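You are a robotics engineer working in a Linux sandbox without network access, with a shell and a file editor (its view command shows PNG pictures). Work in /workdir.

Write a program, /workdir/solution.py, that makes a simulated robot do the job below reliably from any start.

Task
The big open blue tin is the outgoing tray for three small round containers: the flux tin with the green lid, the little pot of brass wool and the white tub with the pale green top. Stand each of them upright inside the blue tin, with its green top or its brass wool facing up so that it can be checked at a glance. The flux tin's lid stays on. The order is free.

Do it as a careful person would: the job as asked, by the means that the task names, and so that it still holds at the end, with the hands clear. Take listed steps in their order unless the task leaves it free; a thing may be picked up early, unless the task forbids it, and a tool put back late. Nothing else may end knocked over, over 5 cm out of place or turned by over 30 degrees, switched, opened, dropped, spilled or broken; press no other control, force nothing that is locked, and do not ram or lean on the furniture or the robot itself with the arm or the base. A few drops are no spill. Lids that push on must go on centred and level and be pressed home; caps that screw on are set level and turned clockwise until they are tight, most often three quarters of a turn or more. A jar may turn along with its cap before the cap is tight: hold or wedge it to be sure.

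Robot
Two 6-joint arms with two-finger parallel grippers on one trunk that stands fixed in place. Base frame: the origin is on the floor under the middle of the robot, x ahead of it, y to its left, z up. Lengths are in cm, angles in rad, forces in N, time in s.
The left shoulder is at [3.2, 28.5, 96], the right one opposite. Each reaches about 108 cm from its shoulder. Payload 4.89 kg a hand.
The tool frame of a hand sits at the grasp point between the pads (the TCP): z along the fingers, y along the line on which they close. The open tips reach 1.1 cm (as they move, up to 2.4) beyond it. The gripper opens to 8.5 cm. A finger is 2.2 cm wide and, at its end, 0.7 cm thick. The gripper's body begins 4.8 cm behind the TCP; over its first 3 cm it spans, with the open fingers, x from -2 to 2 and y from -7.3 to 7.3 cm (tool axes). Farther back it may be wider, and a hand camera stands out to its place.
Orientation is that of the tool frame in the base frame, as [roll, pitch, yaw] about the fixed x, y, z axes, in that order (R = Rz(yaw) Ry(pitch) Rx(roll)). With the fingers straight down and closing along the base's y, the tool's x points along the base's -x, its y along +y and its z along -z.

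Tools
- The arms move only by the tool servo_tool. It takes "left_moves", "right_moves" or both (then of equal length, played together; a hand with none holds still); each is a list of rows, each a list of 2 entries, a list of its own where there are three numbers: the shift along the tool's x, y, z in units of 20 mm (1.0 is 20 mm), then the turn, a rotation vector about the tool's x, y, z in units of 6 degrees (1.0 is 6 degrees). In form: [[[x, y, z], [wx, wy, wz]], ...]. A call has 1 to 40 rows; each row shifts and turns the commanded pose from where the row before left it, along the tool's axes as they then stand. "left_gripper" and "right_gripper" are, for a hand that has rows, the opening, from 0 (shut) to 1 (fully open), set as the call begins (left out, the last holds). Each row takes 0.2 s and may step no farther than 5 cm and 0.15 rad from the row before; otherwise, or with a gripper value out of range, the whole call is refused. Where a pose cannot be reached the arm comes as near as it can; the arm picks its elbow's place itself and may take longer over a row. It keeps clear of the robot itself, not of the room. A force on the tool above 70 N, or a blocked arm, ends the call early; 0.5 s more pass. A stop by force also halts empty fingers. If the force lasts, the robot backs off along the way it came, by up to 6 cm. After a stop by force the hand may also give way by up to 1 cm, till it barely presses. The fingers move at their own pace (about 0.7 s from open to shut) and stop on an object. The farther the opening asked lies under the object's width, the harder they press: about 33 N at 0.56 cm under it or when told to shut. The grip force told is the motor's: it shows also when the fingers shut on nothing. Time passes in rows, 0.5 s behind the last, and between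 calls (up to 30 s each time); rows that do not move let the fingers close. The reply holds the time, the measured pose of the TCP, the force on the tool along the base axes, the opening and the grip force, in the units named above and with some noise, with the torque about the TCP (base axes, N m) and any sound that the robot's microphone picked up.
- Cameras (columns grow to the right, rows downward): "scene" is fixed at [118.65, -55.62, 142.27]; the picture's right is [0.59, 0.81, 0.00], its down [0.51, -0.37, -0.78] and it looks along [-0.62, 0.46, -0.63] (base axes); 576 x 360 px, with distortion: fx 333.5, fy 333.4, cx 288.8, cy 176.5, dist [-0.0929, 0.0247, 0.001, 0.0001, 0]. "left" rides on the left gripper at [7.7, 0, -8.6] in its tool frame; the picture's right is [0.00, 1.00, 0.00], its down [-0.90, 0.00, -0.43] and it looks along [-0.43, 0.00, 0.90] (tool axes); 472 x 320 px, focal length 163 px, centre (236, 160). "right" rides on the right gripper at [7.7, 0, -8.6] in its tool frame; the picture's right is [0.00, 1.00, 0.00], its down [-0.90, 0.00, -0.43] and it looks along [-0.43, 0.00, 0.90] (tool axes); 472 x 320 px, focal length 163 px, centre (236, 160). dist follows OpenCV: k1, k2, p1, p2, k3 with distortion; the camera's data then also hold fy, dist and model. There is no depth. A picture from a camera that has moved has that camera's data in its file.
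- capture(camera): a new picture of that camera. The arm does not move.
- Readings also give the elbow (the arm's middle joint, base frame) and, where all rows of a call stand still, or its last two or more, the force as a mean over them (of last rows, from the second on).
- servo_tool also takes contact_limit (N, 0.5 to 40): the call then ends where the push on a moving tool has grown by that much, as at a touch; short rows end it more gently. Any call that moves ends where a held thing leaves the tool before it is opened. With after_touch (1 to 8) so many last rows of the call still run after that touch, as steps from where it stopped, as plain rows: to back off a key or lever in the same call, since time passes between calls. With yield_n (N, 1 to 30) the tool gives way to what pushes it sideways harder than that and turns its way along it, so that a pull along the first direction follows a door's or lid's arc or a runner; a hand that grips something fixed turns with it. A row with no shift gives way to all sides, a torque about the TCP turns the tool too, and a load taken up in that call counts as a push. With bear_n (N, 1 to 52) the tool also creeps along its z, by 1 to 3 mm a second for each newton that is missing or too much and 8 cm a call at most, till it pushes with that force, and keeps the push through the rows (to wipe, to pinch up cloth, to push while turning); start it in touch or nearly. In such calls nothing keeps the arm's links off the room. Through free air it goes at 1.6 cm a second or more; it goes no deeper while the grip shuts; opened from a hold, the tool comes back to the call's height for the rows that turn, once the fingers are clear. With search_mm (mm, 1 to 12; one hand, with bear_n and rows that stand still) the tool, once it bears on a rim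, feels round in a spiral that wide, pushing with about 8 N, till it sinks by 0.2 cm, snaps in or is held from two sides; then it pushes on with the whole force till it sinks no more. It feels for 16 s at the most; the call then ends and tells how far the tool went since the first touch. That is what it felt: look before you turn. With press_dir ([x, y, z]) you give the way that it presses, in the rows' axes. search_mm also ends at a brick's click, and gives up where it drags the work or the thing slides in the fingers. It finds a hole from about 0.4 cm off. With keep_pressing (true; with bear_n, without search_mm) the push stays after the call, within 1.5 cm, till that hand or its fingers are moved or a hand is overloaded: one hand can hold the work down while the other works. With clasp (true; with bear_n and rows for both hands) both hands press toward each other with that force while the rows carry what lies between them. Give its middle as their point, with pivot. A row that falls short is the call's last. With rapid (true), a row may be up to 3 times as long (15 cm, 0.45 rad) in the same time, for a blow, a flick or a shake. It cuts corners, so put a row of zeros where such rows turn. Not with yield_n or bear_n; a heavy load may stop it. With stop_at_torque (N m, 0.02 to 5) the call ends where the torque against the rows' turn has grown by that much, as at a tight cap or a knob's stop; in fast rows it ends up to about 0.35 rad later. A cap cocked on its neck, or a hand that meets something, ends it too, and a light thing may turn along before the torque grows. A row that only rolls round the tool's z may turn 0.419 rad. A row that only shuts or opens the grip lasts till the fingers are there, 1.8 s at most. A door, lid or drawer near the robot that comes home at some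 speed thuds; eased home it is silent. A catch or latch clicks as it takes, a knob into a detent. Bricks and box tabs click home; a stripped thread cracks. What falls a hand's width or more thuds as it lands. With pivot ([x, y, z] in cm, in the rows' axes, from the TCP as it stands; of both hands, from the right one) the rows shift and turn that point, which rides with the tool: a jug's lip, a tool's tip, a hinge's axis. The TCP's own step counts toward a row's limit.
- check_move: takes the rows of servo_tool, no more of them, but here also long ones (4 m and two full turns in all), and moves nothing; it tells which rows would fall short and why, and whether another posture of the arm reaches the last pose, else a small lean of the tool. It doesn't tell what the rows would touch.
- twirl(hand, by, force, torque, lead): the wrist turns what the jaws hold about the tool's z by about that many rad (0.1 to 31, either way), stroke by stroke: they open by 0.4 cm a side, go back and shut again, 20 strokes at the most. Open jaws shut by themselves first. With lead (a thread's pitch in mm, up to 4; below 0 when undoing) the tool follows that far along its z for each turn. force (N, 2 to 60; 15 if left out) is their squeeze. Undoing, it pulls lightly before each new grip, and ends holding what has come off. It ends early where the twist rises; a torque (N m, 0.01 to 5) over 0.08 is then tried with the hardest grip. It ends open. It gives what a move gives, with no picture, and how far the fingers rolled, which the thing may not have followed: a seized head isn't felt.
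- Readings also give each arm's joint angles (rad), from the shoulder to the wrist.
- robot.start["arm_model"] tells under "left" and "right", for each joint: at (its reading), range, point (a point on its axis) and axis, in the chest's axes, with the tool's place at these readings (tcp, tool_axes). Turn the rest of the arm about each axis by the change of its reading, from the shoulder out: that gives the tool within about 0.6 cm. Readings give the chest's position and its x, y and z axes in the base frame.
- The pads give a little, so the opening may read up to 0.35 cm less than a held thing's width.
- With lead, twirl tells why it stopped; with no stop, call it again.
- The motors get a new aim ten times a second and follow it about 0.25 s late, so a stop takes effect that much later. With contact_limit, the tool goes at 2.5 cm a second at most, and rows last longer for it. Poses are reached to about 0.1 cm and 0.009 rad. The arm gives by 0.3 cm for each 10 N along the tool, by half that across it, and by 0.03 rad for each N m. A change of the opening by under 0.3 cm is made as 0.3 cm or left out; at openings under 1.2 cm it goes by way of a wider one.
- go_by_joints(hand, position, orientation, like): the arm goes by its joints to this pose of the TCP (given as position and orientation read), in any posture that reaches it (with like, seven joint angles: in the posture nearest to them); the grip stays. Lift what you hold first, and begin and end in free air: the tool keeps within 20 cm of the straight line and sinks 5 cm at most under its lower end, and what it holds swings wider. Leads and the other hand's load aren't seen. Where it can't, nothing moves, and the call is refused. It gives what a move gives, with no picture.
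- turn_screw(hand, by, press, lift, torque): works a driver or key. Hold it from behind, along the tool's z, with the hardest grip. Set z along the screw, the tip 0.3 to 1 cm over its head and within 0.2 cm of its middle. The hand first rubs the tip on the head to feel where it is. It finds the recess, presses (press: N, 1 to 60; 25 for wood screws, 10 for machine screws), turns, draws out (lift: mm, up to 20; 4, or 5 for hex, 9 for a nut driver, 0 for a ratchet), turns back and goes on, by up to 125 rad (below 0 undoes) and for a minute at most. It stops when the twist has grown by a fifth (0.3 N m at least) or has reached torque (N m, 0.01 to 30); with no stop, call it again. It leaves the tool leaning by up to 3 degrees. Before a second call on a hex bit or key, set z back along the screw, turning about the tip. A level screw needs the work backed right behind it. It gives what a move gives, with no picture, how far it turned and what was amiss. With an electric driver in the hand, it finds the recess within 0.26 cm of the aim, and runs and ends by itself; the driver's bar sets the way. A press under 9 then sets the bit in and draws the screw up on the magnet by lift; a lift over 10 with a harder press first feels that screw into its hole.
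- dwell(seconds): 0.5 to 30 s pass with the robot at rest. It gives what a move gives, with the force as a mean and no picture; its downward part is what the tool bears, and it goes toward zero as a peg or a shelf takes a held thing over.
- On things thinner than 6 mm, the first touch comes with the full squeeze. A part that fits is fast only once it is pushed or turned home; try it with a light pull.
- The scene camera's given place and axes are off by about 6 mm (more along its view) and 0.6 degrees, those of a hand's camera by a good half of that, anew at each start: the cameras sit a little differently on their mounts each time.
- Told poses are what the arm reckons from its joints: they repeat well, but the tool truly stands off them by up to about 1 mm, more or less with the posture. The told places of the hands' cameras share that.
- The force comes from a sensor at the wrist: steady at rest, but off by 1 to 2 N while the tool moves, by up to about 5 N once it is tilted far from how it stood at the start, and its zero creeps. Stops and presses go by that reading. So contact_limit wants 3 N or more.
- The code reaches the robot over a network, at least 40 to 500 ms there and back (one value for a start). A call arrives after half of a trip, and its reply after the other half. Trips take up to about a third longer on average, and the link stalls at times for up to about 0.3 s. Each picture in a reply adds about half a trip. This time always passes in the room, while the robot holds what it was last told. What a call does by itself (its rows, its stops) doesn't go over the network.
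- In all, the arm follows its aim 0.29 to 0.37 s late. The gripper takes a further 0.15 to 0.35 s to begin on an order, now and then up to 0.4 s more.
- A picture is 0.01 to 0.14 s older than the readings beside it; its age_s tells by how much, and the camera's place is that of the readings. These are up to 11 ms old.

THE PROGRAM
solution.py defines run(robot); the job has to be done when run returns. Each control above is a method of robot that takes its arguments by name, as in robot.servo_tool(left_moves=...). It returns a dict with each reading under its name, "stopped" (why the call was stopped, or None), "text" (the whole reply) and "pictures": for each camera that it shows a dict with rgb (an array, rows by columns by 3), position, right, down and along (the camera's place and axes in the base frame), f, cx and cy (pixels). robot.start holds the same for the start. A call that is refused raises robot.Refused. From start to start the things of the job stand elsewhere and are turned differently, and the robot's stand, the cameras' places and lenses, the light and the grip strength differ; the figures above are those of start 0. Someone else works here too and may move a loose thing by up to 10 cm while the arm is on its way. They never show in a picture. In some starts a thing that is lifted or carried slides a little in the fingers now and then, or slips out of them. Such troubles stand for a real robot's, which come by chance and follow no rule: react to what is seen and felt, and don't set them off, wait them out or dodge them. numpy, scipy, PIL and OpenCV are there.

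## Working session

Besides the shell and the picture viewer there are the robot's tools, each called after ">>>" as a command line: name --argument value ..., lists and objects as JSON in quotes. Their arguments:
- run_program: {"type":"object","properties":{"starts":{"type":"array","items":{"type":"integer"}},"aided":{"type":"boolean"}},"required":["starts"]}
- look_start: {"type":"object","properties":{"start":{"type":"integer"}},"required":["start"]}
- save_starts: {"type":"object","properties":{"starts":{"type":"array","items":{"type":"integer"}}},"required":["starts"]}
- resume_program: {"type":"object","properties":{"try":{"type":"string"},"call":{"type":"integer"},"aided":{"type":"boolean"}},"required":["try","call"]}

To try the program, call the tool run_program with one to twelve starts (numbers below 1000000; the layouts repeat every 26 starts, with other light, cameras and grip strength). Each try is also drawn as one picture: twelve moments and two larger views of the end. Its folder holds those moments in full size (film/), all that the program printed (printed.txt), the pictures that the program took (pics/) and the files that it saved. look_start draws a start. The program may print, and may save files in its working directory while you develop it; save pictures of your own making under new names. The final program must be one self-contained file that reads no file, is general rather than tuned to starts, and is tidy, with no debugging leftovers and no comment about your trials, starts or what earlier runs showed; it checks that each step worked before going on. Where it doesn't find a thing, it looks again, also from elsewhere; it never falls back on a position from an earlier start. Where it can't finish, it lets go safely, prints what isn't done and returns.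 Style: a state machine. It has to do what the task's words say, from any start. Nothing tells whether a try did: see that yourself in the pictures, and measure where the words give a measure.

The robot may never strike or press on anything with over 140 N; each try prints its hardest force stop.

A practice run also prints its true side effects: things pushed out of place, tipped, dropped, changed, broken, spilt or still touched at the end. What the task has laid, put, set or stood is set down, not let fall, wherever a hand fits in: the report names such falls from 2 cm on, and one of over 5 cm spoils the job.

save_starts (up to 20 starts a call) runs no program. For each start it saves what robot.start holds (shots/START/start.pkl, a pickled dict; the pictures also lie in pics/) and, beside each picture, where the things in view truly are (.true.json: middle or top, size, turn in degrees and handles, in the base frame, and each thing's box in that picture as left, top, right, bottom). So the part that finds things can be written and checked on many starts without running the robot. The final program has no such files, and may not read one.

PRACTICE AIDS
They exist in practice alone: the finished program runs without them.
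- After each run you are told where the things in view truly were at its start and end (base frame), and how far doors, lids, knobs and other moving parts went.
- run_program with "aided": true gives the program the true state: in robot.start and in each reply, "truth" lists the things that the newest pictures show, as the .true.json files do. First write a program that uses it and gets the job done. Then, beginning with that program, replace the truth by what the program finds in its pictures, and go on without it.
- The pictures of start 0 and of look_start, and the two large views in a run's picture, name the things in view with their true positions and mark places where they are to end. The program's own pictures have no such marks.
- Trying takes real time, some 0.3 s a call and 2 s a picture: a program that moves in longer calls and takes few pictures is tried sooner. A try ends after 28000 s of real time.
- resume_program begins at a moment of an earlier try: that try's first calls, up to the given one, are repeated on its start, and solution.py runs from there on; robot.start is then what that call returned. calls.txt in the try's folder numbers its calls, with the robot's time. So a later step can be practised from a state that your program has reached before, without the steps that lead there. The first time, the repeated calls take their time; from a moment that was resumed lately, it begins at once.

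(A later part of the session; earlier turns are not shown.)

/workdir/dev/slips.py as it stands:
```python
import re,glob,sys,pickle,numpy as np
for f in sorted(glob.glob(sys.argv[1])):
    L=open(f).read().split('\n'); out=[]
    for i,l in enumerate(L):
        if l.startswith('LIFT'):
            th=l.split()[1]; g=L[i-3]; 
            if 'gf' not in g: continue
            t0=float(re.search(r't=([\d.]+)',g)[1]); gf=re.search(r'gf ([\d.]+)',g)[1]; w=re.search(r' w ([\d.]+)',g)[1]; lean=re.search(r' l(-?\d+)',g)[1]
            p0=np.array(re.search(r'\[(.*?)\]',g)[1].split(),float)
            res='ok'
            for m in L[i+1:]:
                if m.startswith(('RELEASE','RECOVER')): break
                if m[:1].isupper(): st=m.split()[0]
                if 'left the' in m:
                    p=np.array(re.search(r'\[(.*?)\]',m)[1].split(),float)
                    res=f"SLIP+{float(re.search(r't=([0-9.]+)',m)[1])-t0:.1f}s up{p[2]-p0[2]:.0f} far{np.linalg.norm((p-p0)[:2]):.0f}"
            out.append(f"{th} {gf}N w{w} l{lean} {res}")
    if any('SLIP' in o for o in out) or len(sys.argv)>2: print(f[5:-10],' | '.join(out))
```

```bash
cd /workdir; for s in 48 61; do echo == $s; awk '/^GRIP tub/{f=1} f{print} /^(SEARCH|INSPECT)/{if(f) exit}' runs/012_start$s/trace.txt | cut -c1-200; done; grep -A3 -h "^SEARCH" runs/012_start48/trace.txt; python3 dev/slips.py 'runs/011*/trace.txt'
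```

```text
== 48
GRIP tub
   right n=1 t=96.7 [ 91.08 -40.23  78.06] h110 l25 slack 3.2 F [-0.4, -1.0, 0.3] w 8.53 gf 0.0 
   right n=8 t=99.0 [ 89.59 -36.57  78.14] h110 l25 slack 5.0 F [-0.3, -0.4, 0.5] w 8.53 gf 0.1 
   right n=2 t=100.5 [ 89.59 -36.58  78.15] h110 l25 slack 5.0 F [-0.9, -1.0, 1.5] w 7.95 gf 38.3 
   pic 20 right
     find tub within 3 score 1.02 ok [ 89.62 -36.41] err [0.02 0.09] z 76.0 tilt 0
LIFT tub
   pic 21 scene
     find tray within 12 score 0.95 ok [59.49  1.91] err [-0.21 -0.89] z 76.0 tilt 0
   right n=4 t=102.3 [ 89.6  -36.57  82.93] h110 l25 slack 4.4 F [-0.4, 0.2, -1.9] w 7.92 gf 35.6 
CARRY tub
   right n=12 t=105.3 [ 66.32 -11.25  83.17] h115 l25 slack 23.9 F [-0.2, -1.6, -0.9] w 7.88 gf 36.3 
   right n=7 t=107.4 [ 66.38 -11.25  92.48] h115 l25 slack 21.3 F [-0.5, -1.0, -1.3] w 7.88 gf 35.9 
   pic 22 right
     find tray within 12 score 0.45 ok [59.65  2.81] err [-0.05  0.01] z 76.0 tilt 0
     find pot within 7 score 0.70 ok [62.53 -1.25] err [-0.07  0.05] z 76.4 tilt 0
ALIGN tub
   right n=5 t=109.5 [ 66.36 -11.29  92.48] h85 l25 slack 27.3 F [-0.1, 0.1, -0.6] w 7.88 gf 35.7 
   right n=7 t=111.5 [60.05  6.89 90.41] h85 l25 slack 25.3 F [0.9, -0.9, 0.5] w 7.75 gf 30.0 
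LOWER tub
   right n=22 t=112.1 [60.05  6.9  90.35] h85 l25 slack 25.3 F [0.6, 0.0, 0.6] w 7.0 gf 0.1 stopped in row 1 (right hand): the held thing left the tool; the commanded pose is now the measured one
RECOVER tub
   right n=2 t=113.5 [60.05  6.9  90.35] h85 l25 slack 25.3 F [0.5, 0.1, 0.9] w 6.05 gf 0.0 
   right n=2 t=115.0 [60.05  6.9  90.35] h85 l25 slack 25.3 F [0.5, 0.1, 0.8] w 8.53 gf 0.0 
   right n=2 t=116.1 [60.05  6.9  90.35] h85 l25 slack 25.3 F [0.5, -0.1, 0.9] w 8.53 gf 0.0 
SEARCH tub
== 61
GRIP tub
   right n=1 t=79.0 [ 95.76 -44.53  78.04] h90 l25 slack 1.7 F [-1.0, -0.4, -0.1] w 8.51 gf 0.0 
   right n=9 t=81.5 [ 95.71 -40.43  78.04] h90 l25 slack 2.4 F [-1.2, -0.6, 0.0] w 8.51 gf 0.1 
   right n=2 t=83.2 [ 95.7  -40.43  78.07] h90 l25 slack 2.4 F [-1.5, -0.1, 0.8] w 8.01 gf 35.7 
   pic 14 right
     find tub within 3 score 0.96 ok [ 95.76 -40.28] err [0.06 0.12] z 76.0 tilt 0
LIFT tub
   pic 15 scene
     find tray within 12 score 1.01 ok [ 69.21 -11.74] err [0.31 0.66] z 76.0 tilt 0
   right n=4 t=85.1 [ 95.74 -40.4   82.99] h90 l25 slack 1.9 F [-0.8, -0.4, -1.8] w 7.96 gf 35.1 
CARRY tub
   right n=8 t=87.5 [ 77.87 -25.    83.05] h125 l25 slack 13.2 F [0.4, -0.8, -1.3] w 7.88 gf 33.7 
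   right n=7 t=89.6 [ 77.84 -25.05  92.49] h125 l25 slack 11.0 F [-0.1, -1.0, -1.9] w 7.88 gf 33.3 
   pic 16 right
     find tray within 12 score 0.53 ok [ 68.93 -12.31] err [0.03 0.09] z 76.0 tilt 0
     find pot within 7 score 0.47 ok [ 70.28 -17.39] err [ 0.08 -0.09] z 76.4 tilt 0
ALIGN tub
   right n=5 t=91.7 [ 77.79 -25.04  92.46] h155 l25 slack 6.7 F [1.1, -0.6, -1.7] w 7.88 gf 33.0 
   right n=7 t=93.8 [ 65.3  -10.54  90.61] h155 l25 slack 15.5 F [1.3, -0.8, -1.7] w 7.88 gf 32.9 
LOWER tub
   right n=22 t=98.9 [ 65.26 -10.5   80.29] h155 l25 slack 17.7 F [1.2, -0.6, 0.7] w 7.88 gf 32.4 stopped in row 22 (right hand): the force on the tool changed by as much as was asked; the commanded p
RECOVER tub
   right n=2 t=100.0 [ 65.26 -10.5   80.29] h155 l25 slack 17.7 F [1.0, -0.8, 0.3] w 7.88 gf 33.9 
PUT_BACK tub
   right n=7 t=102.1 [ 65.28 -10.54  90.48] h155 l25 slack 15.4 F [1.0, -0.8, -1.8] w 7.88 gf 32.7 
   right n=15 t=105.3 [ 91.35 -36.16  90.54] h99 l25 slack 3.4 F [-0.8, -0.7, -0.3] w 6.07 gf 0.0 stopped in row 13 (right hand): the held thing left the tool; the commanded pose is now the measured o
   right n=26 t=111.2 [ 95.73 -40.38  79.23] h90 l25 slack 2.2 F [-0.5, -0.6, 0.1] w 6.07 gf 0.0 
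   right n=20 t=114.8 [ 95.74 -40.38  78.17] h90 l25 slack 2.3 F [-1.3, -0.7, 1.0] w 6.07 gf 0.1 stopped in row 15 (right hand): the force on the tool changed by as much as was asked; the commanded po
   right n=2 t=116.3 [ 95.74 -40.38  78.16] h90 l25 slack 2.3 F [-0.7, -0.6, 0.3] w 8.51 gf 0.0 
   right n=9 t=118.8 [ 95.81 -40.27  90.45] h90 l25 slack 0.5 F [-0.7, -0.5, -0.5] w 8.51 gf 0.2 
   right n=2 t=119.9 [ 95.8  -40.27  90.5 ] h90 l25 slack 0.5 F [-0.6, -0.3, -0.4] w 8.51 gf 0.0 
INSPECT tub
SEARCH tub
   right n=6 t=118.0 [58.68 -8.55 94.49] h85 l25 slack 32.6 F [0.6, 0.1, 0.3] w 8.53 gf 0.1 
   pic 23 right
     find tub within 20 score 1.02 ok [59.25  7.1 ] err [-0.15  0.1 ] z 76.3 tilt 0
011_start49 pot 36.8N w6.19 l25 ok | tub 34.1N w7.96 l25 SLIP+2.1s up8 far0 | tub 35.7N w7.96 l25 SLIP+1.9s up7 far0 | tub 33.3N w7.92 l25 SLIP+2.1s up9 far0 | tub 36.1N w7.96 l25 SLIP+2.4s up10 far0 | tub 35.1N w7.96 l25 ok | flux 36.2N w5.88 l25 SLIP+2.4s up12 far0 | flux 38.5N w5.92 l25 ok
011_start52 pot 29.4N w6.2 l25 SLIP+2.7s up12 far0 | pot 30.0N w6.2 l25 ok | tub 27.7N w7.92 l25 SLIP+4.6s up14 far16 | tub 27.1N w7.88 l25 ok | tub 28.7N w7.96 l25 SLIP+38.4s up5 far45 | flux 32.7N w5.92 l25 ok
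011_start55 pot 33.4N w5.98 l25 SLIP+5.4s up13 far8 | tub 29.4N w7.99 l25 ok | flux 32.4N w5.92 l25 ok | flux 33.9N w5.92 l25 ok
```

```bash
cd /workdir && cat -n dev/main.py | sed -n 1,420p
```

```text
     1	"""Stand the white tub, the flux tin and the pot of brass wool upright in the blue tin.
     2	
     3	Lengths are in cm, angles in rad and places in the robot's base frame.
     4	The file has four parts: the things, seeing, moving and planning, and the state machine.
     5	"""
     6	import itertools
     7	from collections import Counter, defaultdict
     8	from enum import Enum, auto
     9	from typing import NamedTuple
    10	
    11	import cv2
    12	import numpy as np
    13	from scipy.spatial.transform import Rotation
    14	
    15	
    16	# ---------------------------------------------------------------- the things
    17	
    18	class Thing(NamedTuple):
    19	    """An upright cylinder, and the score from which a close look at it is believed."""
    20	    name: str
    21	    radius: float
    22	    height: float
    23	    sure: float
    24	
    25	
    26	TRAY = Thing("blue tin", 9.8, 8.5, 0.24)
    27	TUB = Thing("white tub", 4.0, 2.5, 0.45)
    28	FLUX = Thing("flux tin", 2.9, 2.0, 0.42)
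    29	POT = Thing("pot of brass wool", 3.1, 2.4, 0.28)
    30	CONTAINERS = (POT, TUB, FLUX)
    31	LOOKALIKE = {TUB: FLUX, FLUX: TUB}
    32	
    33	BENCH = 76.0
    34	RIM = BENCH + TRAY.height
    35	TRAY_FLOOR = BENCH + 0.4
    36	TRAY_INSIDE = 9.55
    37	WORK_CENTRE, WORK_RADIUS = np.array([70.0, -5.0]), 60.0
    38	UP = np.array([0.0, 0.0, 1.0])
    39	
    40	
    41	def direction(angle):
    42	    return np.stack([np.cos(angle), np.sin(angle), np.zeros_like(angle)], -1)
    43	
    44	
    45	def distance(a, b):
    46	    """Distance as seen from above."""
    47	    return np.linalg.norm(np.asarray(a)[..., :2] - np.asarray(b)[..., :2], axis=-1)
    48	
    49	
    50	def lifted(xy, z):
    51	    """The points at height z over xy."""
    52	    return np.pad(np.asarray(xy)[..., :2], [(0, 0)] * (np.ndim(xy) - 1) + [(0, 1)]) + UP * np.asarray(z)[..., None]
    53	
    54	
    55	def ramp(value, low, high):
    56	    return np.clip((value - low) / (high - low), 0, 1)
    57	
    58	
    59	# ---------------------------------------------------------------- seeing
    60	
    61	class Sighting(NamedTuple):
    62	    score: float
    63	    xy: np.ndarray
    64	
    65	
    66	class View:
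    67	    """A picture that can be read at points of the room."""
    68	
    69	    def __init__(self, picture):
    70	        self.picture = picture
    71	        self.position = np.array(picture["position"], float)
    72	        self.axes = np.array([picture["right"], picture["down"], picture["along"]], float)
    73	        self.logs = np.log(picture["rgb"].astype(np.float32) + 10)
    74	
    75	    def project(self, points):
    76	        x, y, depth = np.moveaxis((points - self.position) @ self.axes.T, -1, 0)
    77	        x, y = (np.clip(v / np.maximum(depth, 1e-3), -2, 2) for v in (x, y))
    78	        k1, k2, p1, p2, k3 = self.picture.get("dist", np.zeros(5))
    79	        r2 = x * x + y * y
    80	        gain = 1 + r2 * (k1 + r2 * (k2 + r2 * k3))
    81	        x, y = x * gain + 2 * p1 * x * y + p2 * (r2 + 2 * x * x), y * gain + p1 * (r2 + 2 * y * y) + 2 * p2 * x * y
    82	        f = self.picture["f"]
    83	        return self.picture["cx"] + f * x - 0.5, self.picture["cy"] + self.picture.get("fy", f) * y - 0.5
    84	
    85	    def tones(self, points):
    86	        """Brightness, redness and blueness (logarithms) at a 2-D array of points; NaN outside the picture."""
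    87	        u, v = (c.astype(np.float32) for c in self.project(points))
    88	        red, green, blue = cv2.split(cv2.remap(self.logs, u, v, cv2.INTER_LINEAR, borderValue=(np.nan,) * 3))
    89	        return np.stack([green, red - green, blue - green], -1)
    90	
    91	    def pixel_size(self, point):
    92	        return np.linalg.norm(point - self.position) / self.picture["f"]
    93	
    94	
    95	def colour_match(thing, tones):
    96	    """From 0 to 1, how well each point has the colour of a container's top or of the tray's wall."""
    97	    light, red, blue = np.moveaxis(tones, -1, 0)
    98	    green, warm = -(red + blue) / 2, red - blue
    99	    if thing is TUB:
   100	        match = ramp(green, 0.02, 0.10) * ramp(warm, -0.25, -0.08) * ramp(red, 0.08, 0.0) * ramp(light, 4.3, 4.8)
   101	    elif thing is FLUX:
   102	        match = ramp(green, 0.04, 0.14) * ramp(warm, 0.22, 0.05) * ramp(blue, 0.0, -0.1)
   103	    elif thing is POT:
   104	        match = (ramp(blue, -0.2, -0.45) * ramp(blue, -1.25, -1.0) * ramp(red, -0.02, 0.08)
   105	                 * ramp(warm - 2.5 * red, -0.1, 0.1) * ramp(light, 5.3, 5.0))
   106	    else:
   107	        match = ramp(blue, 0.08, 0.25) * ramp(warm, -0.12, -0.3)
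   108	    return np.nan_to_num(match)
   109	
   110	
   111	def ring_mean(image, inner, outer, cell, weight=np.ones_like):
   112	    """The mean of a plan view over a ring round each cell, weighted by a function of the bearing."""
   113	    size = int(outer / cell) + 1
   114	    x, y = np.meshgrid(*[np.arange(-size, size + 1) * cell] * 2)
   115	    radius = np.hypot(x, y)
   116	    ring = ramp(radius, inner - cell / 2, inner + cell / 2) * ramp(radius, outer + cell / 2, outer - cell / 2)
   117	    kernel = ring / ring.sum() * weight(np.arctan2(y, x))
   118	    return cv2.filter2D(image.astype(np.float32), -1, kernel, borderType=cv2.BORDER_CONSTANT)
   119	
   120	
   121	def roundness(tones, radius, cell):
   122	    """Up to 1, how much of a circle of about this radius round each cell runs along an edge."""
   123	    smooth = cv2.GaussianBlur(tones * np.float32((1, 2, 2)), (5, 5), 0.8)
   124	    dy, dx = (np.nan_to_num(d) for d in np.gradient(smooth, axis=(0, 1)))
   125	    xx, yy, xy = (dx * dx).sum(-1), (dy * dy).sum(-1), (dx * dy).sum(-1)
   126	    strength = xx + yy + 0.04 ** 2
   127	    shares = [ring_mean((xx - yy) / strength, r - cell, r + cell, cell, lambda a: np.cos(2 * a))
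   128	              + ring_mean(2 * xy / strength, r - cell, r + cell, cell, lambda a: np.sin(2 * a))
   129	              for r in radius * np.array([0.96, 0.99, 1.02])]
   130	    return np.maximum(cv2.GaussianBlur(np.max(shares, 0), (0, 0), 0.7), 0)
   131	
   132	
   133	def likeness(view, thing, plan, floor, cell, allow_glare):
   134	    """For each place of a plan grid, how much the view looks as if the thing stood upright there."""
   135	    top = floor + thing.height
   136	    tones = view.tones(lifted(plan, top))
   137	    if thing is TRAY:
   138	        wall = colour_match(thing, view.tones(lifted(plan, top - 3.0)))
   139	        support = (ring_mean(wall, thing.radius - 0.5, thing.radius + 0.5, cell)
   140	                   - ring_mean(colour_match(thing, tones), -1, thing.radius - 1, cell)
   141	                   + roundness(view.tones(lifted(plan, TRAY_FLOOR)), TRAY_INSIDE, cell))
   142	    else:
   143	        blurred = cv2.GaussianBlur(tones, (0, 0), 0.15 / cell)
   144	        matches = [colour_match(thing, blurred)]
   145	        if allow_glare and thing in LOOKALIKE:
   146	            darkest_channel = blurred[..., 0] + np.minimum(blurred[..., 1:].min(-1), 0)
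   147	            matches.append(np.fmax(matches[0], ramp(darkest_channel, 5.0, 5.3)))
   148	        support = np.max([ring_mean(match, -1, thing.radius - 0.5, cell)
   149	                          - 0.7 * ring_mean(match, thing.radius + 0.3, thing.radius + 1.5, cell)
   150	                          for match in matches], 0)
   151	    return roundness(tones, thing.radius, cell) * (0.15 + support)
   152	
   153	
   154	def find(view, thing, near, within, floor=BENCH, allow_glare=False):
   155	    """The best match for the thing round a place, other than where its lookalike matches better.
   156	
   157	    With allow_glare a top that shines white counts too: that gives the place, but not which side is up.
   158	    """
   159	    cell = float(np.clip(view.pixel_size(lifted(near, floor + thing.height)), max(0.08, within / 100), 0.3))
   160	    count = int((within + thing.radius + 3) / cell)
   161	    plan = near + np.stack(np.meshgrid(*[np.arange(-count, count + 1) * cell] * 2), -1)
   162	    score = likeness(view, thing, plan, floor, cell, allow_glare) * (distance(plan, near) <= within)
   163	    if thing in LOOKALIKE:
   164	        rival = likeness(view, LOOKALIKE[thing], plan, floor, cell, allow_glare)
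   165	        score *= score > cv2.dilate(rival, np.ones((int(6 / cell),) * 2))
   166	    best = np.unravel_index(score.argmax(), score.shape)
   167	    return Sighting(float(score[best]), plan[best])
   168	
   169	
   170	def pad_offset(view, xyz, axes, opening):
   171	    """How far along the tool's y a hand camera shows the open pads from where they are; None if unclear."""
   172	    shift, along = np.meshgrid(np.arange(-1.0, 1.0, 0.02), np.linspace(-1.2, 0.7, 20))
   173	    offsets = []
   174	    for side in (-1, 1):
   175	        points = np.stack([np.full_like(shift, -1.1), side * (opening / 2 + shift), along], -1)
   176	        light = np.median(view.tones(xyz + points @ axes.T)[..., 0], 0)
   177	        darkening = -np.gradient(cv2.GaussianBlur(light[None], (0, 0), 2)[0])
   178	        if darkening.max() < 0.04:
   179	            return None
   180	        offsets.append(side * shift[0, darkening.argmax()])
   181	    return np.mean(offsets)
   182	
   183	
   184	# ---------------------------------------------------------------- moving and planning
   185	
   186	FULL_OPENING = 8.5
   187	SKIM_HEIGHT = BENCH + 7.0
   188	TRAVEL_HEIGHT = RIM + 6.0
   189	LOOK_HEIGHT = RIM + 10.0
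   190	HEADINGS = np.radians(np.arange(0, 360, 5.0))
   191	LEANS = np.radians(np.arange(10, 46, 5.0))
   192	BEST_LEAN = np.radians(25)
   193	STILL = [[[0, 0, 0], [0, 0, 0]]] * 2
   194	
   195	
   196	class Pose(NamedTuple):
   197	    """One pose of the tool, or an array of them, with the pads side by side at one height.
   198	
   199	    The heading is the bearing of the camera's side of the hand; the fingers lean that way from straight down.
   200	    """
   201	    xyz: np.ndarray
   202	    heading: np.ndarray
   203	    lean: np.ndarray
   204	
   205	    def axes(self):
   206	        heading, lean = np.broadcast_arrays(self.heading, self.lean)
   207	        ahead = direction(heading)
   208	        cos, sin = np.cos(lean)[..., None], np.sin(lean)[..., None]
   209	        x, z = ahead * cos + UP * sin, ahead * sin - UP * cos
   210	        return np.stack([x, np.cross(z, x), z], -1)
   211	
   212	    def shifted(self, ahead=0.0, up=0.0):
   213	        return self._replace(xyz=self.xyz + direction(self.heading) * np.asarray(ahead)[..., None] + UP * up)
   214	
   215	    def at_height(self, z):
   216	        return self._replace(xyz=lifted(self.xyz, z))
   217	
   218	    def pick(self, index):
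   219	        return Pose(*(part[index] for part in self))
   220	
   221	
   222	class Arm:
   223	    """One arm, with its gripper and its camera."""
   224	
   225	    def __init__(self, robot, side):
   226	        self.robot, self.side, self.reading = robot, side, robot.start
   227	        self.pad_offsets = []
   228	        model = robot.start["arm_model"][side]
   229	        chest = np.array(robot.start["chest position"])
   230	        point, axis, tcp = np.array(model["point"]) + chest, np.array(model["axis"]), np.array(model["tcp"]) + chest
   231	        self.shoulder = lifted(point[0], point[1, 2])
   232	        self.span = sum(np.linalg.norm(np.cross(point[b] - point[a], axis[1])) for a, b in ((1, 3), (3, 4)))
   233	        self.side_link = (point[6] - point[0]) @ axis[1]
   234	        self.wrist_link = abs((point[6] - point[5]) @ axis[5])
   235	        self.hand_link = abs((tcp - point[5]) @ axis[6])
   236	        self.roll_limit = model["range"][6][1]
   237	
   238	    def read(self, name):
   239	        return self.reading[f"{self.side}_{name}"]
   240	
   241	    def frame(self):
   242	        return np.array(self.read("position")), Rotation.from_euler("xyz", self.read("orientation")).as_matrix()
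   243	
   244	    def pose(self):
   245	        xyz, axes = self.frame()
   246	        return Pose(xyz, np.arctan2(axes[0, 1], -axes[1, 1]), np.arctan2(axes[2, 0], -axes[2, 2]))
   247	
   248	    def posture(self, pose):
   249	        """The arm's length to spare at a pose, the wrist's roll to spare, and the heading within the wrist's range."""
   250	        axes = pose.axes()
   251	        wrist = pose.xyz - self.hand_link * axes[..., 2] - self.shoulder
   252	        bearing = np.arctan2(wrist[..., 1], wrist[..., 0])
   253	        bearing -= np.arcsin(np.clip(self.side_link / distance(wrist, (0, 0)), -1, 1))
   254	        across = direction(bearing + np.pi / 2)
   255	        link = np.cross(axes[..., 2], across)
   256	        link /= np.linalg.norm(link, axis=-1, keepdims=True)
   257	        slack = self.span - np.linalg.norm(wrist - self.side_link * across - self.wrist_link * link, axis=-1)
   258	        roll = np.arccos(np.clip(-(link * axes[..., 0]).sum(-1), -1, 1))
   259	        return slack, self.roll_limit - roll, bearing + (pose.heading - bearing) % (2 * np.pi)
   260	
   261	    def reaches(self, pose, margin=0.5):
   262	        slack, spare_roll, _ = self.posture(pose)
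   263	        return (slack > margin) & (slack < 0.62 * self.span) & (spare_roll > 0.06 * margin)
   264	
   265	    def twist_to(self, pose):
   266	        return abs(self.posture(pose)[2] - self.posture(self.pose())[2])
   267	
   268	    def path(self, goal, step):
   269	        """Poses along the straight way to the goal, drawn in where they would lie out of reach."""
   270	        start = self.pose()
   271	        first, last = self.posture(start)[2], self.posture(goal)[2]
   272	        count = 1 + int(max(np.linalg.norm(goal.xyz - start.xyz) / step,
   273	                            np.hypot(last - first, goal.lean - start.lean) / 0.13))
   274	        share = np.arange(1, count + 1) / count
   275	        way = Pose(start.xyz + share[:, None] * (goal.xyz - start.xyz), first + share * (last - first),
   276	                   start.lean + share * (goal.lean - start.lean))
   277	        wanted = min(0.3, self.posture(start)[0], self.posture(goal)[0])
   278	        for _ in range(4):
   279	            inward = lifted(self.shoulder - way.xyz, 0.0) / distance(way.xyz, self.shoulder)[:, None]
   280	            way.xyz[:-1] += (inward * np.maximum(wanted - self.posture(way)[0], 0)[:, None])[:-1]
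   281	        return way
   282	
   283	    def servo(self, rows, **options):
   284	        self.reading = self.robot.servo_tool(**{f"{self.side}_moves": rows}, **options)
   285	
   286	    def move(self, goal, step=3.0, **options):
   287	        """Go to the goal, by up to step in a row. Tells whether the tool got there unhindered."""
   288	        way = self.path(goal, step)
   289	        xyz, axes = self.frame()
   290	        rows = []
   291	        for next_xyz, next_axes in zip(way.xyz, way.axes()):
   292	            turn = Rotation.from_matrix(axes.T @ next_axes).as_rotvec(degrees=True)
   293	            rows.append([(axes.T @ (next_xyz - xyz) / 2).tolist(), (turn / 6).tolist()])
   294	            xyz, axes = next_xyz, next_axes
   295	        for first in range(0, len(rows), 40):
   296	            self.servo(rows[first:first + 40], **options)
   297	            if self.reading["stopped"]:
   298	                return False
   299	        return np.linalg.norm(self.pose().xyz - goal.xyz) < 0.6
   300	
   301	    def feel(self, goal, step=0.5):
   302	        """Go slowly to the goal, and stop at a touch."""
   303	        return self.move(goal, step, contact_limit=5)
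   304	
   305	    def rise(self):
   306	        pose = self.pose()
   307	        return pose.xyz[2] > TRAVEL_HEIGHT - 0.5 or self.move(pose.at_height(TRAVEL_HEIGHT), 1.5)
   308	
   309	    def travel(self, goal):
   310	        return self.rise() and self.move(goal)
   311	
   312	    def park(self):
   313	        return self.travel(Pose(np.array([45.0, np.copysign(32.0, self.shoulder[1]), RIM + 21.5]), np.pi, 0.0))
   314	
   315	    def set_opening(self, opening):
   316	        """Drive the fingers to an opening. Tells the width at which they came to rest."""
   317	        self.servo(STILL, **{f"{self.side}_gripper": float(np.clip(opening / FULL_OPENING, 0, 1))})
   318	        return self.read("width")
   319	
   320	    def look(self):
   321	        """A view from the hand, with the camera's sideways error taken out by the sight of the open pads."""
   322	        view = View(self.robot.capture(camera=self.side)["pictures"][self.side])
   323	        xyz, axes = self.frame()
   324	        if self.read("width") > FULL_OPENING - 0.15:
   325	            offset = pad_offset(view, xyz, axes, self.read("width"))
   326	            if offset is not None:
   327	                self.pad_offsets.append(offset)
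   328	        view.position -= axes[:, 1] * np.median(self.pad_offsets or [0.0])
   329	        return view
   330	
   331	
   332	def tip_reach(opening):
   333	    """How far the fingertips stand beyond the TCP; they swing forward as they close."""
   334	    return np.sqrt(5.75 ** 2 - (3.7 - (FULL_OPENING - opening) / 2) ** 2) - 3.3
   335	
   336	
   337	def hand_points(opening):
   338	    """Points that fill the hand's outline, in the tool's axes."""
   339	    def box(*spans):
   340	        return list(itertools.product(*(np.linspace(a, b, int(np.ceil((b - a) / 1.5)) + 1) for a, b in spans)))
   341	
   342	    pad, knuckle = opening / 2, 7.3 - (FULL_OPENING - opening) / 4
   343	    finger = (box((-1.1, 1.1), (pad, pad + 0.8), (-1.0, tip_reach(opening)))
   344	              + box((-1.4, 1.4), (pad, pad + 1.5), (-3.0, -1.5))
   345	              + box((-1.5, 1.5), (knuckle - 1.0, knuckle), (-9.5, -3.8)))
   346	    body = box((-2.0, 2.0), (0.0, knuckle - 1.3), (-8.0, -4.8)) + box((-5.9, -3.5), (0.0, 2.2), (-13.0, -8.8))
   347	    camera = box((6.3, 10.0), (0.0, 1.8), (-11.0, -8.0))
   348	    wrist = [(4 * np.cos(a), 4 * np.sin(a), z) for a in np.linspace(0, np.pi, 7) for z in range(-20, -7, 2)]
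   349	    half = np.array(finger + body + camera + wrist)
   350	    return np.vstack([half, half * (1, -1, 1)])
   351	
   352	
   353	def hand_gap(pose, opening, places, in_tray):
   354	    """The room between the hand and the things at the given places; negative where they would meet."""
   355	    points = pose.xyz[..., None, :] + hand_points(opening) @ np.swapaxes(pose.axes(), -1, -2)
   356	    gaps = []
   357	    for thing, xy in places.items():
   358	        aside = distance(points, xy) - thing.radius
   359	        if thing is TRAY and in_tray:
   360	            aside = TRAY_INSIDE - distance(points, xy)
   361	        above = points[..., 2] - (RIM if thing is TRAY else TRAY_FLOOR + thing.height)
   362	        gap = np.hypot(np.maximum(aside, 0), np.maximum(above, 0)) + np.minimum(np.maximum(aside, above), 0)
   363	        gaps.append(gap.min(-1))
   364	    return np.min(gaps, 0)
   365	
   366	
   367	def loose_opening(thing):
   368	    return min(2 * thing.radius + 0.9, FULL_OPENING)
   369	
   370	
   371	def holding_pose(thing, xy, heading, lean, floor):
   372	    """The pose that holds a container standing at xy, with the fingertips just off the floor."""
   373	    heading, lean = np.broadcast_arrays(heading, lean)
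   374	    height = 0.3 + tip_reach(2 * thing.radius - 0.3) * np.cos(lean) + 1.1 * np.sin(lean)
   375	    back = (height - thing.height + 0.7) * np.tan(lean)
   376	    return Pose(lifted(xy, floor + height), heading, lean).shifted(ahead=-back)
   377	
   378	
   379	def viewpoints(arm, xy, lean, height, origin):
   380	    """Poses from which the camera sees xy ahead of the fingers: first from the origin's side, then from others."""
   381	    poses = Pose(lifted(xy, height), HEADINGS, np.full_like(HEADINGS, lean))
   382	    poses = poses.shifted(ahead=-15.5 - 25 * (lean - BEST_LEAN))
   383	    cost = distance(poses.xyz, origin) + 4 * arm.twist_to(poses)
   384	    left = arm.reaches(poses, 1.0)
   385	    while left.any():
   386	        index = np.argmin(np.where(left, cost, np.inf))
   387	        left &= np.cos(HEADINGS - HEADINGS[index]) < 0
   388	        yield poses.pick(index)
   389	
   390	
   391	class Grasp(NamedTuple):
   392	    """How to take a container: the hand comes down a slide behind it, and then goes level around it."""
   393	    arm: Arm
   394	    heading: float
   395	    lean: float
   396	    slide: float
   397	    opening: float
   398	    floor: float
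   399	
   400	
   401	def plan_grasp(arm, thing, places, floor, barred):
   402	    """The roomiest grasp within the arm's reach that is not near a barred heading; None if there is none."""
   403	    in_tray = floor > BENCH
   404	    opening = loose_opening(thing) if in_tray else FULL_OPENING
   405	    others = {other: xy for other, xy in places.items() if other is not thing}
   406	    heading, lean = (grid.ravel() for grid in np.meshgrid(HEADINGS, LEANS))
   407	    hold = holding_pose(thing, places[thing], heading, lean, floor)
   408	    hold_gap = hand_gap(hold, opening, others, in_tray)
   409	    usable = arm.reaches(hold) & arm.reaches(hold.at_height(TRAVEL_HEIGHT), 0.3)
   410	    for bad in barred:
   411	        usable &= np.cos(heading - bad) < np.cos(np.radians(25))
   412	    merit = -3 * abs(lean - BEST_LEAN) + 0.2 * np.minimum(arm.posture(hold)[0], 2) - 0.15 * arm.twist_to(hold)
   413	    for slide, least_gap in ((4.0, 0.7), (0.0, 0.2)):
   414	        ready = hold.shifted(ahead=-slide)
   415	        gap = np.minimum(hold_gap, hand_gap(ready, opening, others, in_tray))
   416	        able = usable & arm.reaches(ready) & arm.reaches(ready.at_height(TRAVEL_HEIGHT), 0.3) & (gap > least_gap)
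   417	        if able.any():
   418	            index = np.argmax(np.where(able, np.minimum(gap, 2.5) + merit, -np.inf))
   419	            return Grasp(arm, heading[index], lean[index], slide, opening, floor)
   420	    return None
```

```bash
cd /workdir && cat -n dev/main.py | sed -n 420,900p
```

```text
   420	    return None
   421	
   422	
   423	def carrying_height(arm, thing, goal, places):
   424	    """The lowest height at which the hand and the container in it clear the other things on the way to the goal."""
   425	    way = arm.path(goal, 1.5)
   426	    others = {other: xy for other, xy in places.items() if other is not thing}
   427	    if distance(way.xyz, places[TRAY]).min() > TRAY.radius + thing.radius + 1.0:
   428	        for height in np.arange(SKIM_HEIGHT, TRAVEL_HEIGHT):
   429	            if hand_gap(way.at_height(height), 2 * thing.radius, others, False).min() > 1.2:
   430	                return height
   431	    return TRAVEL_HEIGHT
   432	
   433	
   434	def room_left(spots, thing, contents, to_come):
   435	    """For each spot of the thing, the widest gap that the containers still to come could keep in the tray."""
   436	    rings, rooms = [], []
   437	    for other, arm in to_come.items():
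   438	        ring = contents[TRAY] + direction(HEADINGS[::2])[:, :2] * (TRAY_INSIDE - other.radius - 1.4)
   439	        above = holding_pose(other, ring, HEADINGS[::2], BEST_LEAN, TRAY_FLOOR).at_height(TRAVEL_HEIGHT)
   440	        room = np.where(arm.reaches(above, 2.0), distance(spots[:, None], ring) - thing.radius - other.radius, -2.0)
   441	        for third in contents.keys() - {TRAY}:
   442	            room = np.minimum(room, distance(ring, contents[third]) - third.radius - other.radius)
   443	        rings.append(ring)
   444	        rooms.append(room)
   445	    if len(rooms) < 2:
   446	        return rooms[0].max(1) if rooms else np.inf
   447	    between = distance(rings[0][:, None], rings[1]) - sum(other.radius for other in to_come)
   448	    return np.minimum(np.minimum(rooms[0][:, :, None], rooms[1][:, None]), between).max((1, 2))
   449	
   450	
   451	def plan_seat(arm, thing, lean, contents, to_come, barred):
   452	    """The pose that sets the held thing in the tray with room for the hand and for the rest; None if there is none.
   453	
   454	    contents gives the places of the tray and of what is in it; to_come gives the arm for each other container.
   455	    """
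   456	    bearing, wall_gap, skew = (grid.ravel() for grid in np.meshgrid(
   457	        HEADINGS, np.arange(0.8, 3.1, 0.3), np.radians([-15, 0, 15])))
   458	    spots = contents[TRAY] + direction(bearing)[:, :2] * (TRAY_INSIDE - thing.radius - wall_gap)[:, None]
   459	    seat = holding_pose(thing, spots, bearing + skew, lean, TRAY_FLOOR)
   460	    gap = np.minimum(wall_gap, hand_gap(seat, loose_opening(thing), contents, True))
   461	    for other in contents.keys() - {TRAY}:
   462	        gap = np.minimum(gap, distance(spots, contents[other]) - thing.radius - other.radius)
   463	    able = arm.reaches(seat, 1.0) & arm.reaches(seat.at_height(TRAVEL_HEIGHT), 1.0) & (gap > 0.3)
   464	    merit = (np.minimum(np.minimum(gap, room_left(spots, thing, contents, to_come)), 1.6)
   465	             + 0.2 * np.minimum(gap, 2.0) - 0.05 * arm.twist_to(seat) - 0.1 * abs(skew)
   466	             - sum(distance(seat.xyz, bad) < 3.0 for bad in barred))
   467	    return seat.pick(np.argmax(np.where(able, merit, -np.inf))) if able.any() else None
   468	
   469	
   470	# ---------------------------------------------------------------- the state machine
   471	
   472	MOST_TRIES = 30
   473	SQUEEZE = 1.0
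   474	MOVED = 1.0
   475	MOST_SAG = 1.4
   476	
   477	
   478	class State(Enum):
   479	    SURVEY = auto()
   480	    INSPECT = auto()
   481	    CHOOSE = auto()
   482	    SEARCH = auto()
   483	    HOVER = auto()
   484	    DESCEND = auto()
   485	    GRIP = auto()
   486	    LIFT = auto()
   487	    CARRY = auto()
   488	    ALIGN = auto()
   489	    LOWER = auto()
   490	    RELEASE = auto()
   491	    RECOVER = auto()
   492	    PUT_BACK = auto()
   493	    FINISH = auto()
   494	    END = auto()
   495	
   496	
   497	class Job:
   498	    """Each state is the method of its name: it does one step, checks it, and returns the next state."""
   499	
   500	    def __init__(self, robot):
   501	        self.robot = robot
   502	        self.arms = [Arm(robot, "left"), Arm(robot, "right")]
   503	        self.arm = self.arms[1]
   504	        self.places = {}
   505	        self.stood = set()
   506	        self.thing = TRAY
   507	        self.grasp = self.lookout = self.seat = None
   508	        self.holding = False
   509	        self.tries = Counter()
   510	        self.barred_headings, self.barred_seats = defaultdict(list), []
   511	
   512	    def run(self):
   513	        state = State.SURVEY
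   514	        while state is not State.END:
   515	            try:
   516	                state = getattr(self, state.name.lower())()
   517	            except self.robot.Refused as refusal:
   518	                print(f"The robot refused a call: {refusal}")
   519	                state = {State.PUT_BACK: State.END, State.FINISH: State.END}.get(
   520	                    state, State.PUT_BACK if self.holding else State.FINISH)
   521	        for thing in CONTAINERS:
   522	            print(f"{'Done' if thing in self.stood else 'NOT done'}: stand the {thing.name} in the {TRAY.name}.")
   523	
   524	    # What is known of the things
   525	
   526	    def in_tray(self, xy):
   527	        return TRAY in self.places and distance(xy, self.places[TRAY]) < TRAY_INSIDE
   528	
   529	    def floor_at(self, thing, xy):
   530	        """The height of what the thing stands on if it is at xy: the bench, the tray or a container in the tray."""
   531	        if thing is TRAY or not self.in_tray(xy):
   532	            return BENCH
   533	        below = [other for other in self.stood if distance(xy, self.places[other]) < other.radius]
   534	        return TRAY_FLOOR + (below[0].height if below and thing not in self.stood else 0.0)
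   535	
   536	    def others_in_tray(self):
   537	        return [other for other in CONTAINERS
   538	                if other is not self.thing and other in self.places and self.in_tray(self.places[other])]
   539	
   540	    def locate(self, view, thing, near, within=12.0, allow_glare=True):
   541	        """Seek the thing in a close view and note its place. Tells whether it was seen."""
   542	        seen = find(view, thing, near, within, self.floor_at(thing, near), allow_glare)
   543	        if seen.score < thing.sure:
   544	            return False
   545	        if thing in self.places and distance(seen.xy, self.places[thing]) > 2 * MOVED:
   546	            self.barred_headings[thing].clear()
   547	        self.places[thing] = seen.xy
   548	        return True
   549	
   550	    def locate_in_tray(self, view, thing, allow_glare=True):
   551	        return self.locate(view, thing, self.places[TRAY], TRAY_INSIDE - thing.radius + 0.7, allow_glare)
   552	
   553	    def guess(self, views, thing):
   554	        """Where distant views suggest that the thing is: a list of one place or none."""
   555	        seen = max((find(view, thing, WORK_CENTRE, WORK_RADIUS) for view in views), key=lambda s: s.score)
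   556	        return [seen.xy] if seen.score > 0.7 * thing.sure else []
   557	
   558	    def scene(self):
   559	        return View(self.robot.capture(camera="scene")["pictures"]["scene"])
   560	
   561	    # The arms
   562	
   563	    def arms_by_distance(self, xy):
   564	        return sorted(self.arms, key=lambda arm: distance(arm.shoulder, xy))
   565	
   566	    def use(self, arm):
   567	        """Change to this arm, once the other is out of the way."""
   568	        if arm is not self.arm:
   569	            self.arm.park()
   570	            self.arm = arm
   571	
   572	    def views_of(self, xy, most):
   573	        """Close views of a place from several sides, taken with an empty hand."""
   574	        for arm in sorted(self.arms, key=lambda arm: distance(arm.shoulder, xy) - 20 * (arm is self.arm)):
   575	            for pose in viewpoints(arm, xy, BEST_LEAN, LOOK_HEIGHT, arm.pose().xyz):
   576	                self.use(arm)
   577	                if arm.travel(pose):
   578	                    yield arm.look()
   579	                    most -= 1
   580	                if most == 0:
   581	                    return
   582	
   583	    def hold_pose(self):
   584	        return holding_pose(self.thing, self.places[self.thing], self.grasp.heading, self.grasp.lean, self.grasp.floor)
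   585	
   586	    def grip_is_right(self):
   587	        return abs(self.arm.read("width") - (2 * self.thing.radius - 0.1)) < 0.45
   588	
   589	    def move_held(self, goal, step=3.0):
   590	        """Tells whether the hand got to the goal with the container still in it."""
   591	        return self.arm.move(goal, step) and self.grip_is_right()
   592	
   593	    def give_up_grasp(self):
   594	        self.barred_headings[self.thing].append(self.grasp.heading)
   595	        self.arm.rise()
   596	        return State.CHOOSE
   597	
   598	    # The states
   599	
   600	    def survey(self):
   601	        """Clear the view, and get a first idea of where everything is."""
   602	        views = [View(picture) for picture in self.robot.start["pictures"].values()]
   603	        for arm in self.arms:
   604	            arm.park()
   605	            views.append(arm.look())
   606	        views.append(self.scene())
   607	        for thing in (TRAY, *CONTAINERS):
   608	            for xy in self.guess(views, thing):
   609	                self.places[thing] = xy
   610	        return State.INSPECT if TRAY in self.places else State.SEARCH
   611	
   612	    def inspect(self):
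   613	        """Look into the tray: find it exactly, and check that what was stood in it is there, top up."""
   614	        self.thing, state = TRAY, State.SEARCH
   615	        unchecked = set(self.stood)
   616	        for view in self.views_of(self.places[TRAY], 3):
   617	            if self.locate(view, TRAY, self.places[TRAY]):
   618	                state = State.CHOOSE
   619	                unchecked = {thing for thing in unchecked if not self.locate_in_tray(view, thing, allow_glare=False)}
   620	                if not unchecked:
   621	                    break
   622	        self.stood -= unchecked
   623	        return state
   624	
   625	    def choose(self):
   626	        """Take up the next container that an arm can grasp, first any that lies in the tray without being set down."""
   627	        waiting = [thing for thing in CONTAINERS if thing not in self.stood and self.tries[thing] < MOST_TRIES]
   628	        if not waiting:
   629	            return State.FINISH
   630	        for thing in sorted(waiting, key=lambda thing: thing in self.places and not self.in_tray(self.places[thing])):
   631	            self.thing = thing
   632	            if thing not in self.places:
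   633	                return State.SEARCH
   634	            xy = self.places[thing]
   635	            for arm in self.arms_by_distance(xy):
   636	                self.grasp = plan_grasp(arm, thing, self.places, self.floor_at(thing, xy), self.barred_headings[thing])
   637	                if self.grasp:
   638	                    self.tries[thing] += 1
   639	                    return State.HOVER
   640	        self.barred_headings[self.thing].clear()
   641	        self.tries[self.thing] += MOST_TRIES // 4
   642	        return State.SEARCH
   643	
   644	    def far_spots(self):
   645	        """Where else to look: where the scene camera hints, then all over the bench."""
   646	        self.arm.park()
   647	        yield from self.guess([self.scene()], self.thing)
   648	        for y, x in itertools.product((-25, 0, 25), (95, 70, 45)):
   649	            yield np.array([x, y], float)
   650	
   651	    def seek(self, spots, allow_glare=False):
   652	        """Look for the thing round each spot, and on top of what stands in the tray. Tells whether it was found."""
   653	        tops = [(self.places[other], other.radius) for other in self.stood]
   654	        return any(self.locate(view, self.thing, near, within, allow_glare)
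   655	                   for xy in spots for view in self.views_of(xy, 2) for near, within in [(xy, 20.0), *tops])
   656	
   657	    def search(self):
   658	        """Look for a thing that is not where it was expected: round its last place, in the tray, then farther off."""
   659	        self.tries[self.thing] += 1
   660	        spots = [self.places[thing] for thing in dict.fromkeys((self.thing, TRAY)) if thing in self.places]
   661	        if not (self.seek(spots) or self.seek(spots, allow_glare=True) or self.seek(self.far_spots())):
   662	            print(f"The {self.thing.name} is nowhere to be seen standing upright.")
   663	            self.places.pop(self.thing, None)
   664	            self.tries[self.thing] += MOST_TRIES // 2
   665	        if self.thing is not TRAY:
   666	            return State.CHOOSE
   667	        if self.tries[TRAY] >= MOST_TRIES:
   668	            return State.FINISH
   669	        return State.INSPECT if TRAY in self.places else State.SEARCH
   670	
   671	    def hover(self):
   672	        """Go above the container, and check its place and those of its neighbours against the plan."""
   673	        self.use(self.grasp.arm)
   674	        if not self.arm.travel(self.hold_pose().shifted(ahead=-self.grasp.slide).at_height(TRAVEL_HEIGHT)):
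   675	            return self.give_up_grasp()
   676	        self.arm.set_opening(self.grasp.opening)
   677	        planned, view = dict(self.places), self.arm.look()
   678	        if not self.locate(view, self.thing, planned[self.thing]):
   679	            self.give_up_grasp()
   680	            return State.SEARCH
   681	        for other in planned.keys() - {TRAY, self.thing}:
   682	            same_side_of_wall = self.in_tray(planned[other]) == self.in_tray(planned[self.thing])
   683	            if same_side_of_wall and distance(planned[other], planned[self.thing]) < 20:
   684	                self.locate(view, other, planned[other], 6.0)
   685	        changed = any(distance(xy, self.places[thing]) > MOVED for thing, xy in planned.items())
   686	        return State.CHOOSE if changed else State.DESCEND
   687	
   688	    def descend(self):
   689	        """Come down beside the container in two stages, and correct the aim after each."""
   690	        for up in (4.0, 0.0):
   691	            free = self.arm.feel(self.hold_pose().shifted(ahead=-self.grasp.slide, up=up))
   692	            planned = self.places[self.thing]
   693	            seen = self.locate(self.arm.look(), self.thing, planned)
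   694	            if not free or not seen:
   695	                return self.give_up_grasp()
   696	            if distance(planned, self.places[self.thing]) > MOVED:
   697	                self.arm.rise()
   698	                return State.CHOOSE
   699	        return State.GRIP
   700	
   701	    def grip(self):
   702	        """Put the fingers round the container and close them; check the width, and that it sits between the pads."""
   703	        hold, planned = self.hold_pose(), self.places[self.thing]
   704	        if self.arm.feel(hold.shifted(ahead=-self.grasp.slide)) and self.arm.feel(hold):
   705	            self.arm.set_opening(2 * self.thing.radius - SQUEEZE)
   706	            seen = self.locate(self.arm.look(), self.thing, planned, 3.0)
   707	            if self.grip_is_right() and seen and distance(planned, self.places[self.thing]) < MOVED:
   708	                self.holding = True
   709	                return State.LIFT
   710	            self.arm.set_opening(self.grasp.opening)
   711	        return self.give_up_grasp()
   712	
   713	    def lift(self):
   714	        """Lift the container just enough to carry it, so that it cannot fall far; higher if the tray may have moved."""
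   715	        tray, height = self.places[TRAY], TRAVEL_HEIGHT
   716	        if self.in_tray(self.places[self.thing]):
   717	            return State.ALIGN if self.move_held(self.arm.pose().at_height(height), 1.5) else State.RECOVER
   718	        self.lookout = next(viewpoints(self.arm, tray, self.grasp.lean, height + 2, self.places[self.thing]), None)
   719	        if self.lookout is None:
   720	            return State.PUT_BACK
   721	        seen = find(self.scene(), TRAY, tray, 12.0)
   722	        if seen.score > TRAY.sure and distance(seen.xy, tray) < 2.5 * MOVED:
   723	            height = carrying_height(self.arm, self.thing, self.lookout, self.places)
   724	        return State.CARRY if self.move_held(self.arm.pose().at_height(height), 1.5) else State.RECOVER
   725	
   726	    def carry(self):
   727	        """Bring the container up to the tray, raise it, and see where the tray and its contents are now."""
   728	        expected, inside = self.places[TRAY], self.others_in_tray()
   729	        if not self.move_held(self.lookout.at_height(self.arm.pose().xyz[2])):
   730	            return State.RECOVER
   731	        for up in (0.0, 4.0):
   732	            if not self.move_held(self.lookout.shifted(up=up), 1.5):
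   733	                return State.RECOVER
   734	            view = self.arm.look()
   735	            if self.locate(view, TRAY, expected):
   736	                for other in inside:
   737	                    self.places[other] = self.places[other] + self.places[TRAY] - expected
   738	                    self.locate_in_tray(view, other)
   739	                return State.ALIGN
   740	        return State.PUT_BACK
   741	
   742	    def align(self):
   743	        """Pick a seat, turn the hand to suit it, and cross the rim; with no seat, the rest must be set anew."""
   744	        contents = {thing: self.places[thing] for thing in (TRAY, *self.others_in_tray())}
   745	        to_come = {other: self.arms_by_distance(xy)[0] for other, xy in self.places.items()
   746	                   if other is not self.thing and other not in contents}
   747	        self.seat = plan_seat(self.arm, self.thing, self.grasp.lean, contents, to_come, self.barred_seats)
   748	        if self.seat is None:
   749	            self.stood.clear()
   750	            return State.PUT_BACK
   751	        turned = self.seat._replace(xyz=self.arm.pose().xyz)
   752	        way = filter(self.arm.reaches, (turned, self.seat.at_height(TRAVEL_HEIGHT)))
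   753	        return State.LOWER if all(self.move_held(pose) for pose in way) else State.RECOVER
   754	
   755	    def set_down(self, pose):
   756	        """Lower the held container until it touches. Tells whether it then stands on the floor of that pose."""
   757	        if self.arm.feel(pose.shifted(up=1.2)):
   758	            self.arm.move(pose.shifted(up=-0.8), 0.1, contact_limit=4)
   759	        touched = bool(self.arm.reading["stopped"])
   760	        return touched and self.grip_is_right() and self.arm.pose().xyz[2] - pose.xyz[2] < MOST_SAG
   761	
   762	    def lower(self):
   763	        """Set the container on its seat, or note that something is in the way there."""
   764	        if self.set_down(self.seat):
   765	            return State.RELEASE
   766	        if self.grip_is_right():
   767	            self.barred_seats.append(self.seat.xyz)
   768	            self.tries[self.thing] += MOST_TRIES // 4
   769	        return State.RECOVER
   770	
   771	    def let_go(self):
   772	        """Open the fingers just clear of the container, and draw the hand straight up."""
   773	        self.arm.set_opening(loose_opening(self.thing))
   774	        self.holding = False
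   775	        self.places[self.thing] = self.arm.pose().xyz[:2]
   776	        self.arm.rise()
   777	        self.arm.set_opening(FULL_OPENING)
   778	
   779	    def release(self):
   780	        self.let_go()
   781	        self.stood.add(self.thing)
   782	        self.barred_seats.clear()
   783	        return State.INSPECT
   784	
   785	    def recover(self):
   786	        """A move with the container went wrong: feel whether the fingers still have it."""
   787	        probe = 2 * self.thing.radius - 2 * SQUEEZE
   788	        if self.arm.set_opening(probe) > probe + 0.4:
   789	            return State.PUT_BACK
   790	        print(f"The {self.thing.name} slipped out of the fingers.")
   791	        self.let_go()
   792	        return State.SEARCH
   793	
   794	    def put_back(self):
   795	        """Set the container down where it was taken from."""
   796	        pose = self.hold_pose()
   797	        self.arm.travel(pose.at_height(TRAVEL_HEIGHT))
   798	        self.set_down(pose)
   799	        self.let_go()
   800	        self.barred_headings[self.thing].append(self.grasp.heading)
   801	        return State.INSPECT
   802	
   803	    def finish(self):
   804	        self.arm.park()
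   805	        return State.END
   806	
   807	
   808	def run(robot):
   809	    Job(robot).run()
```

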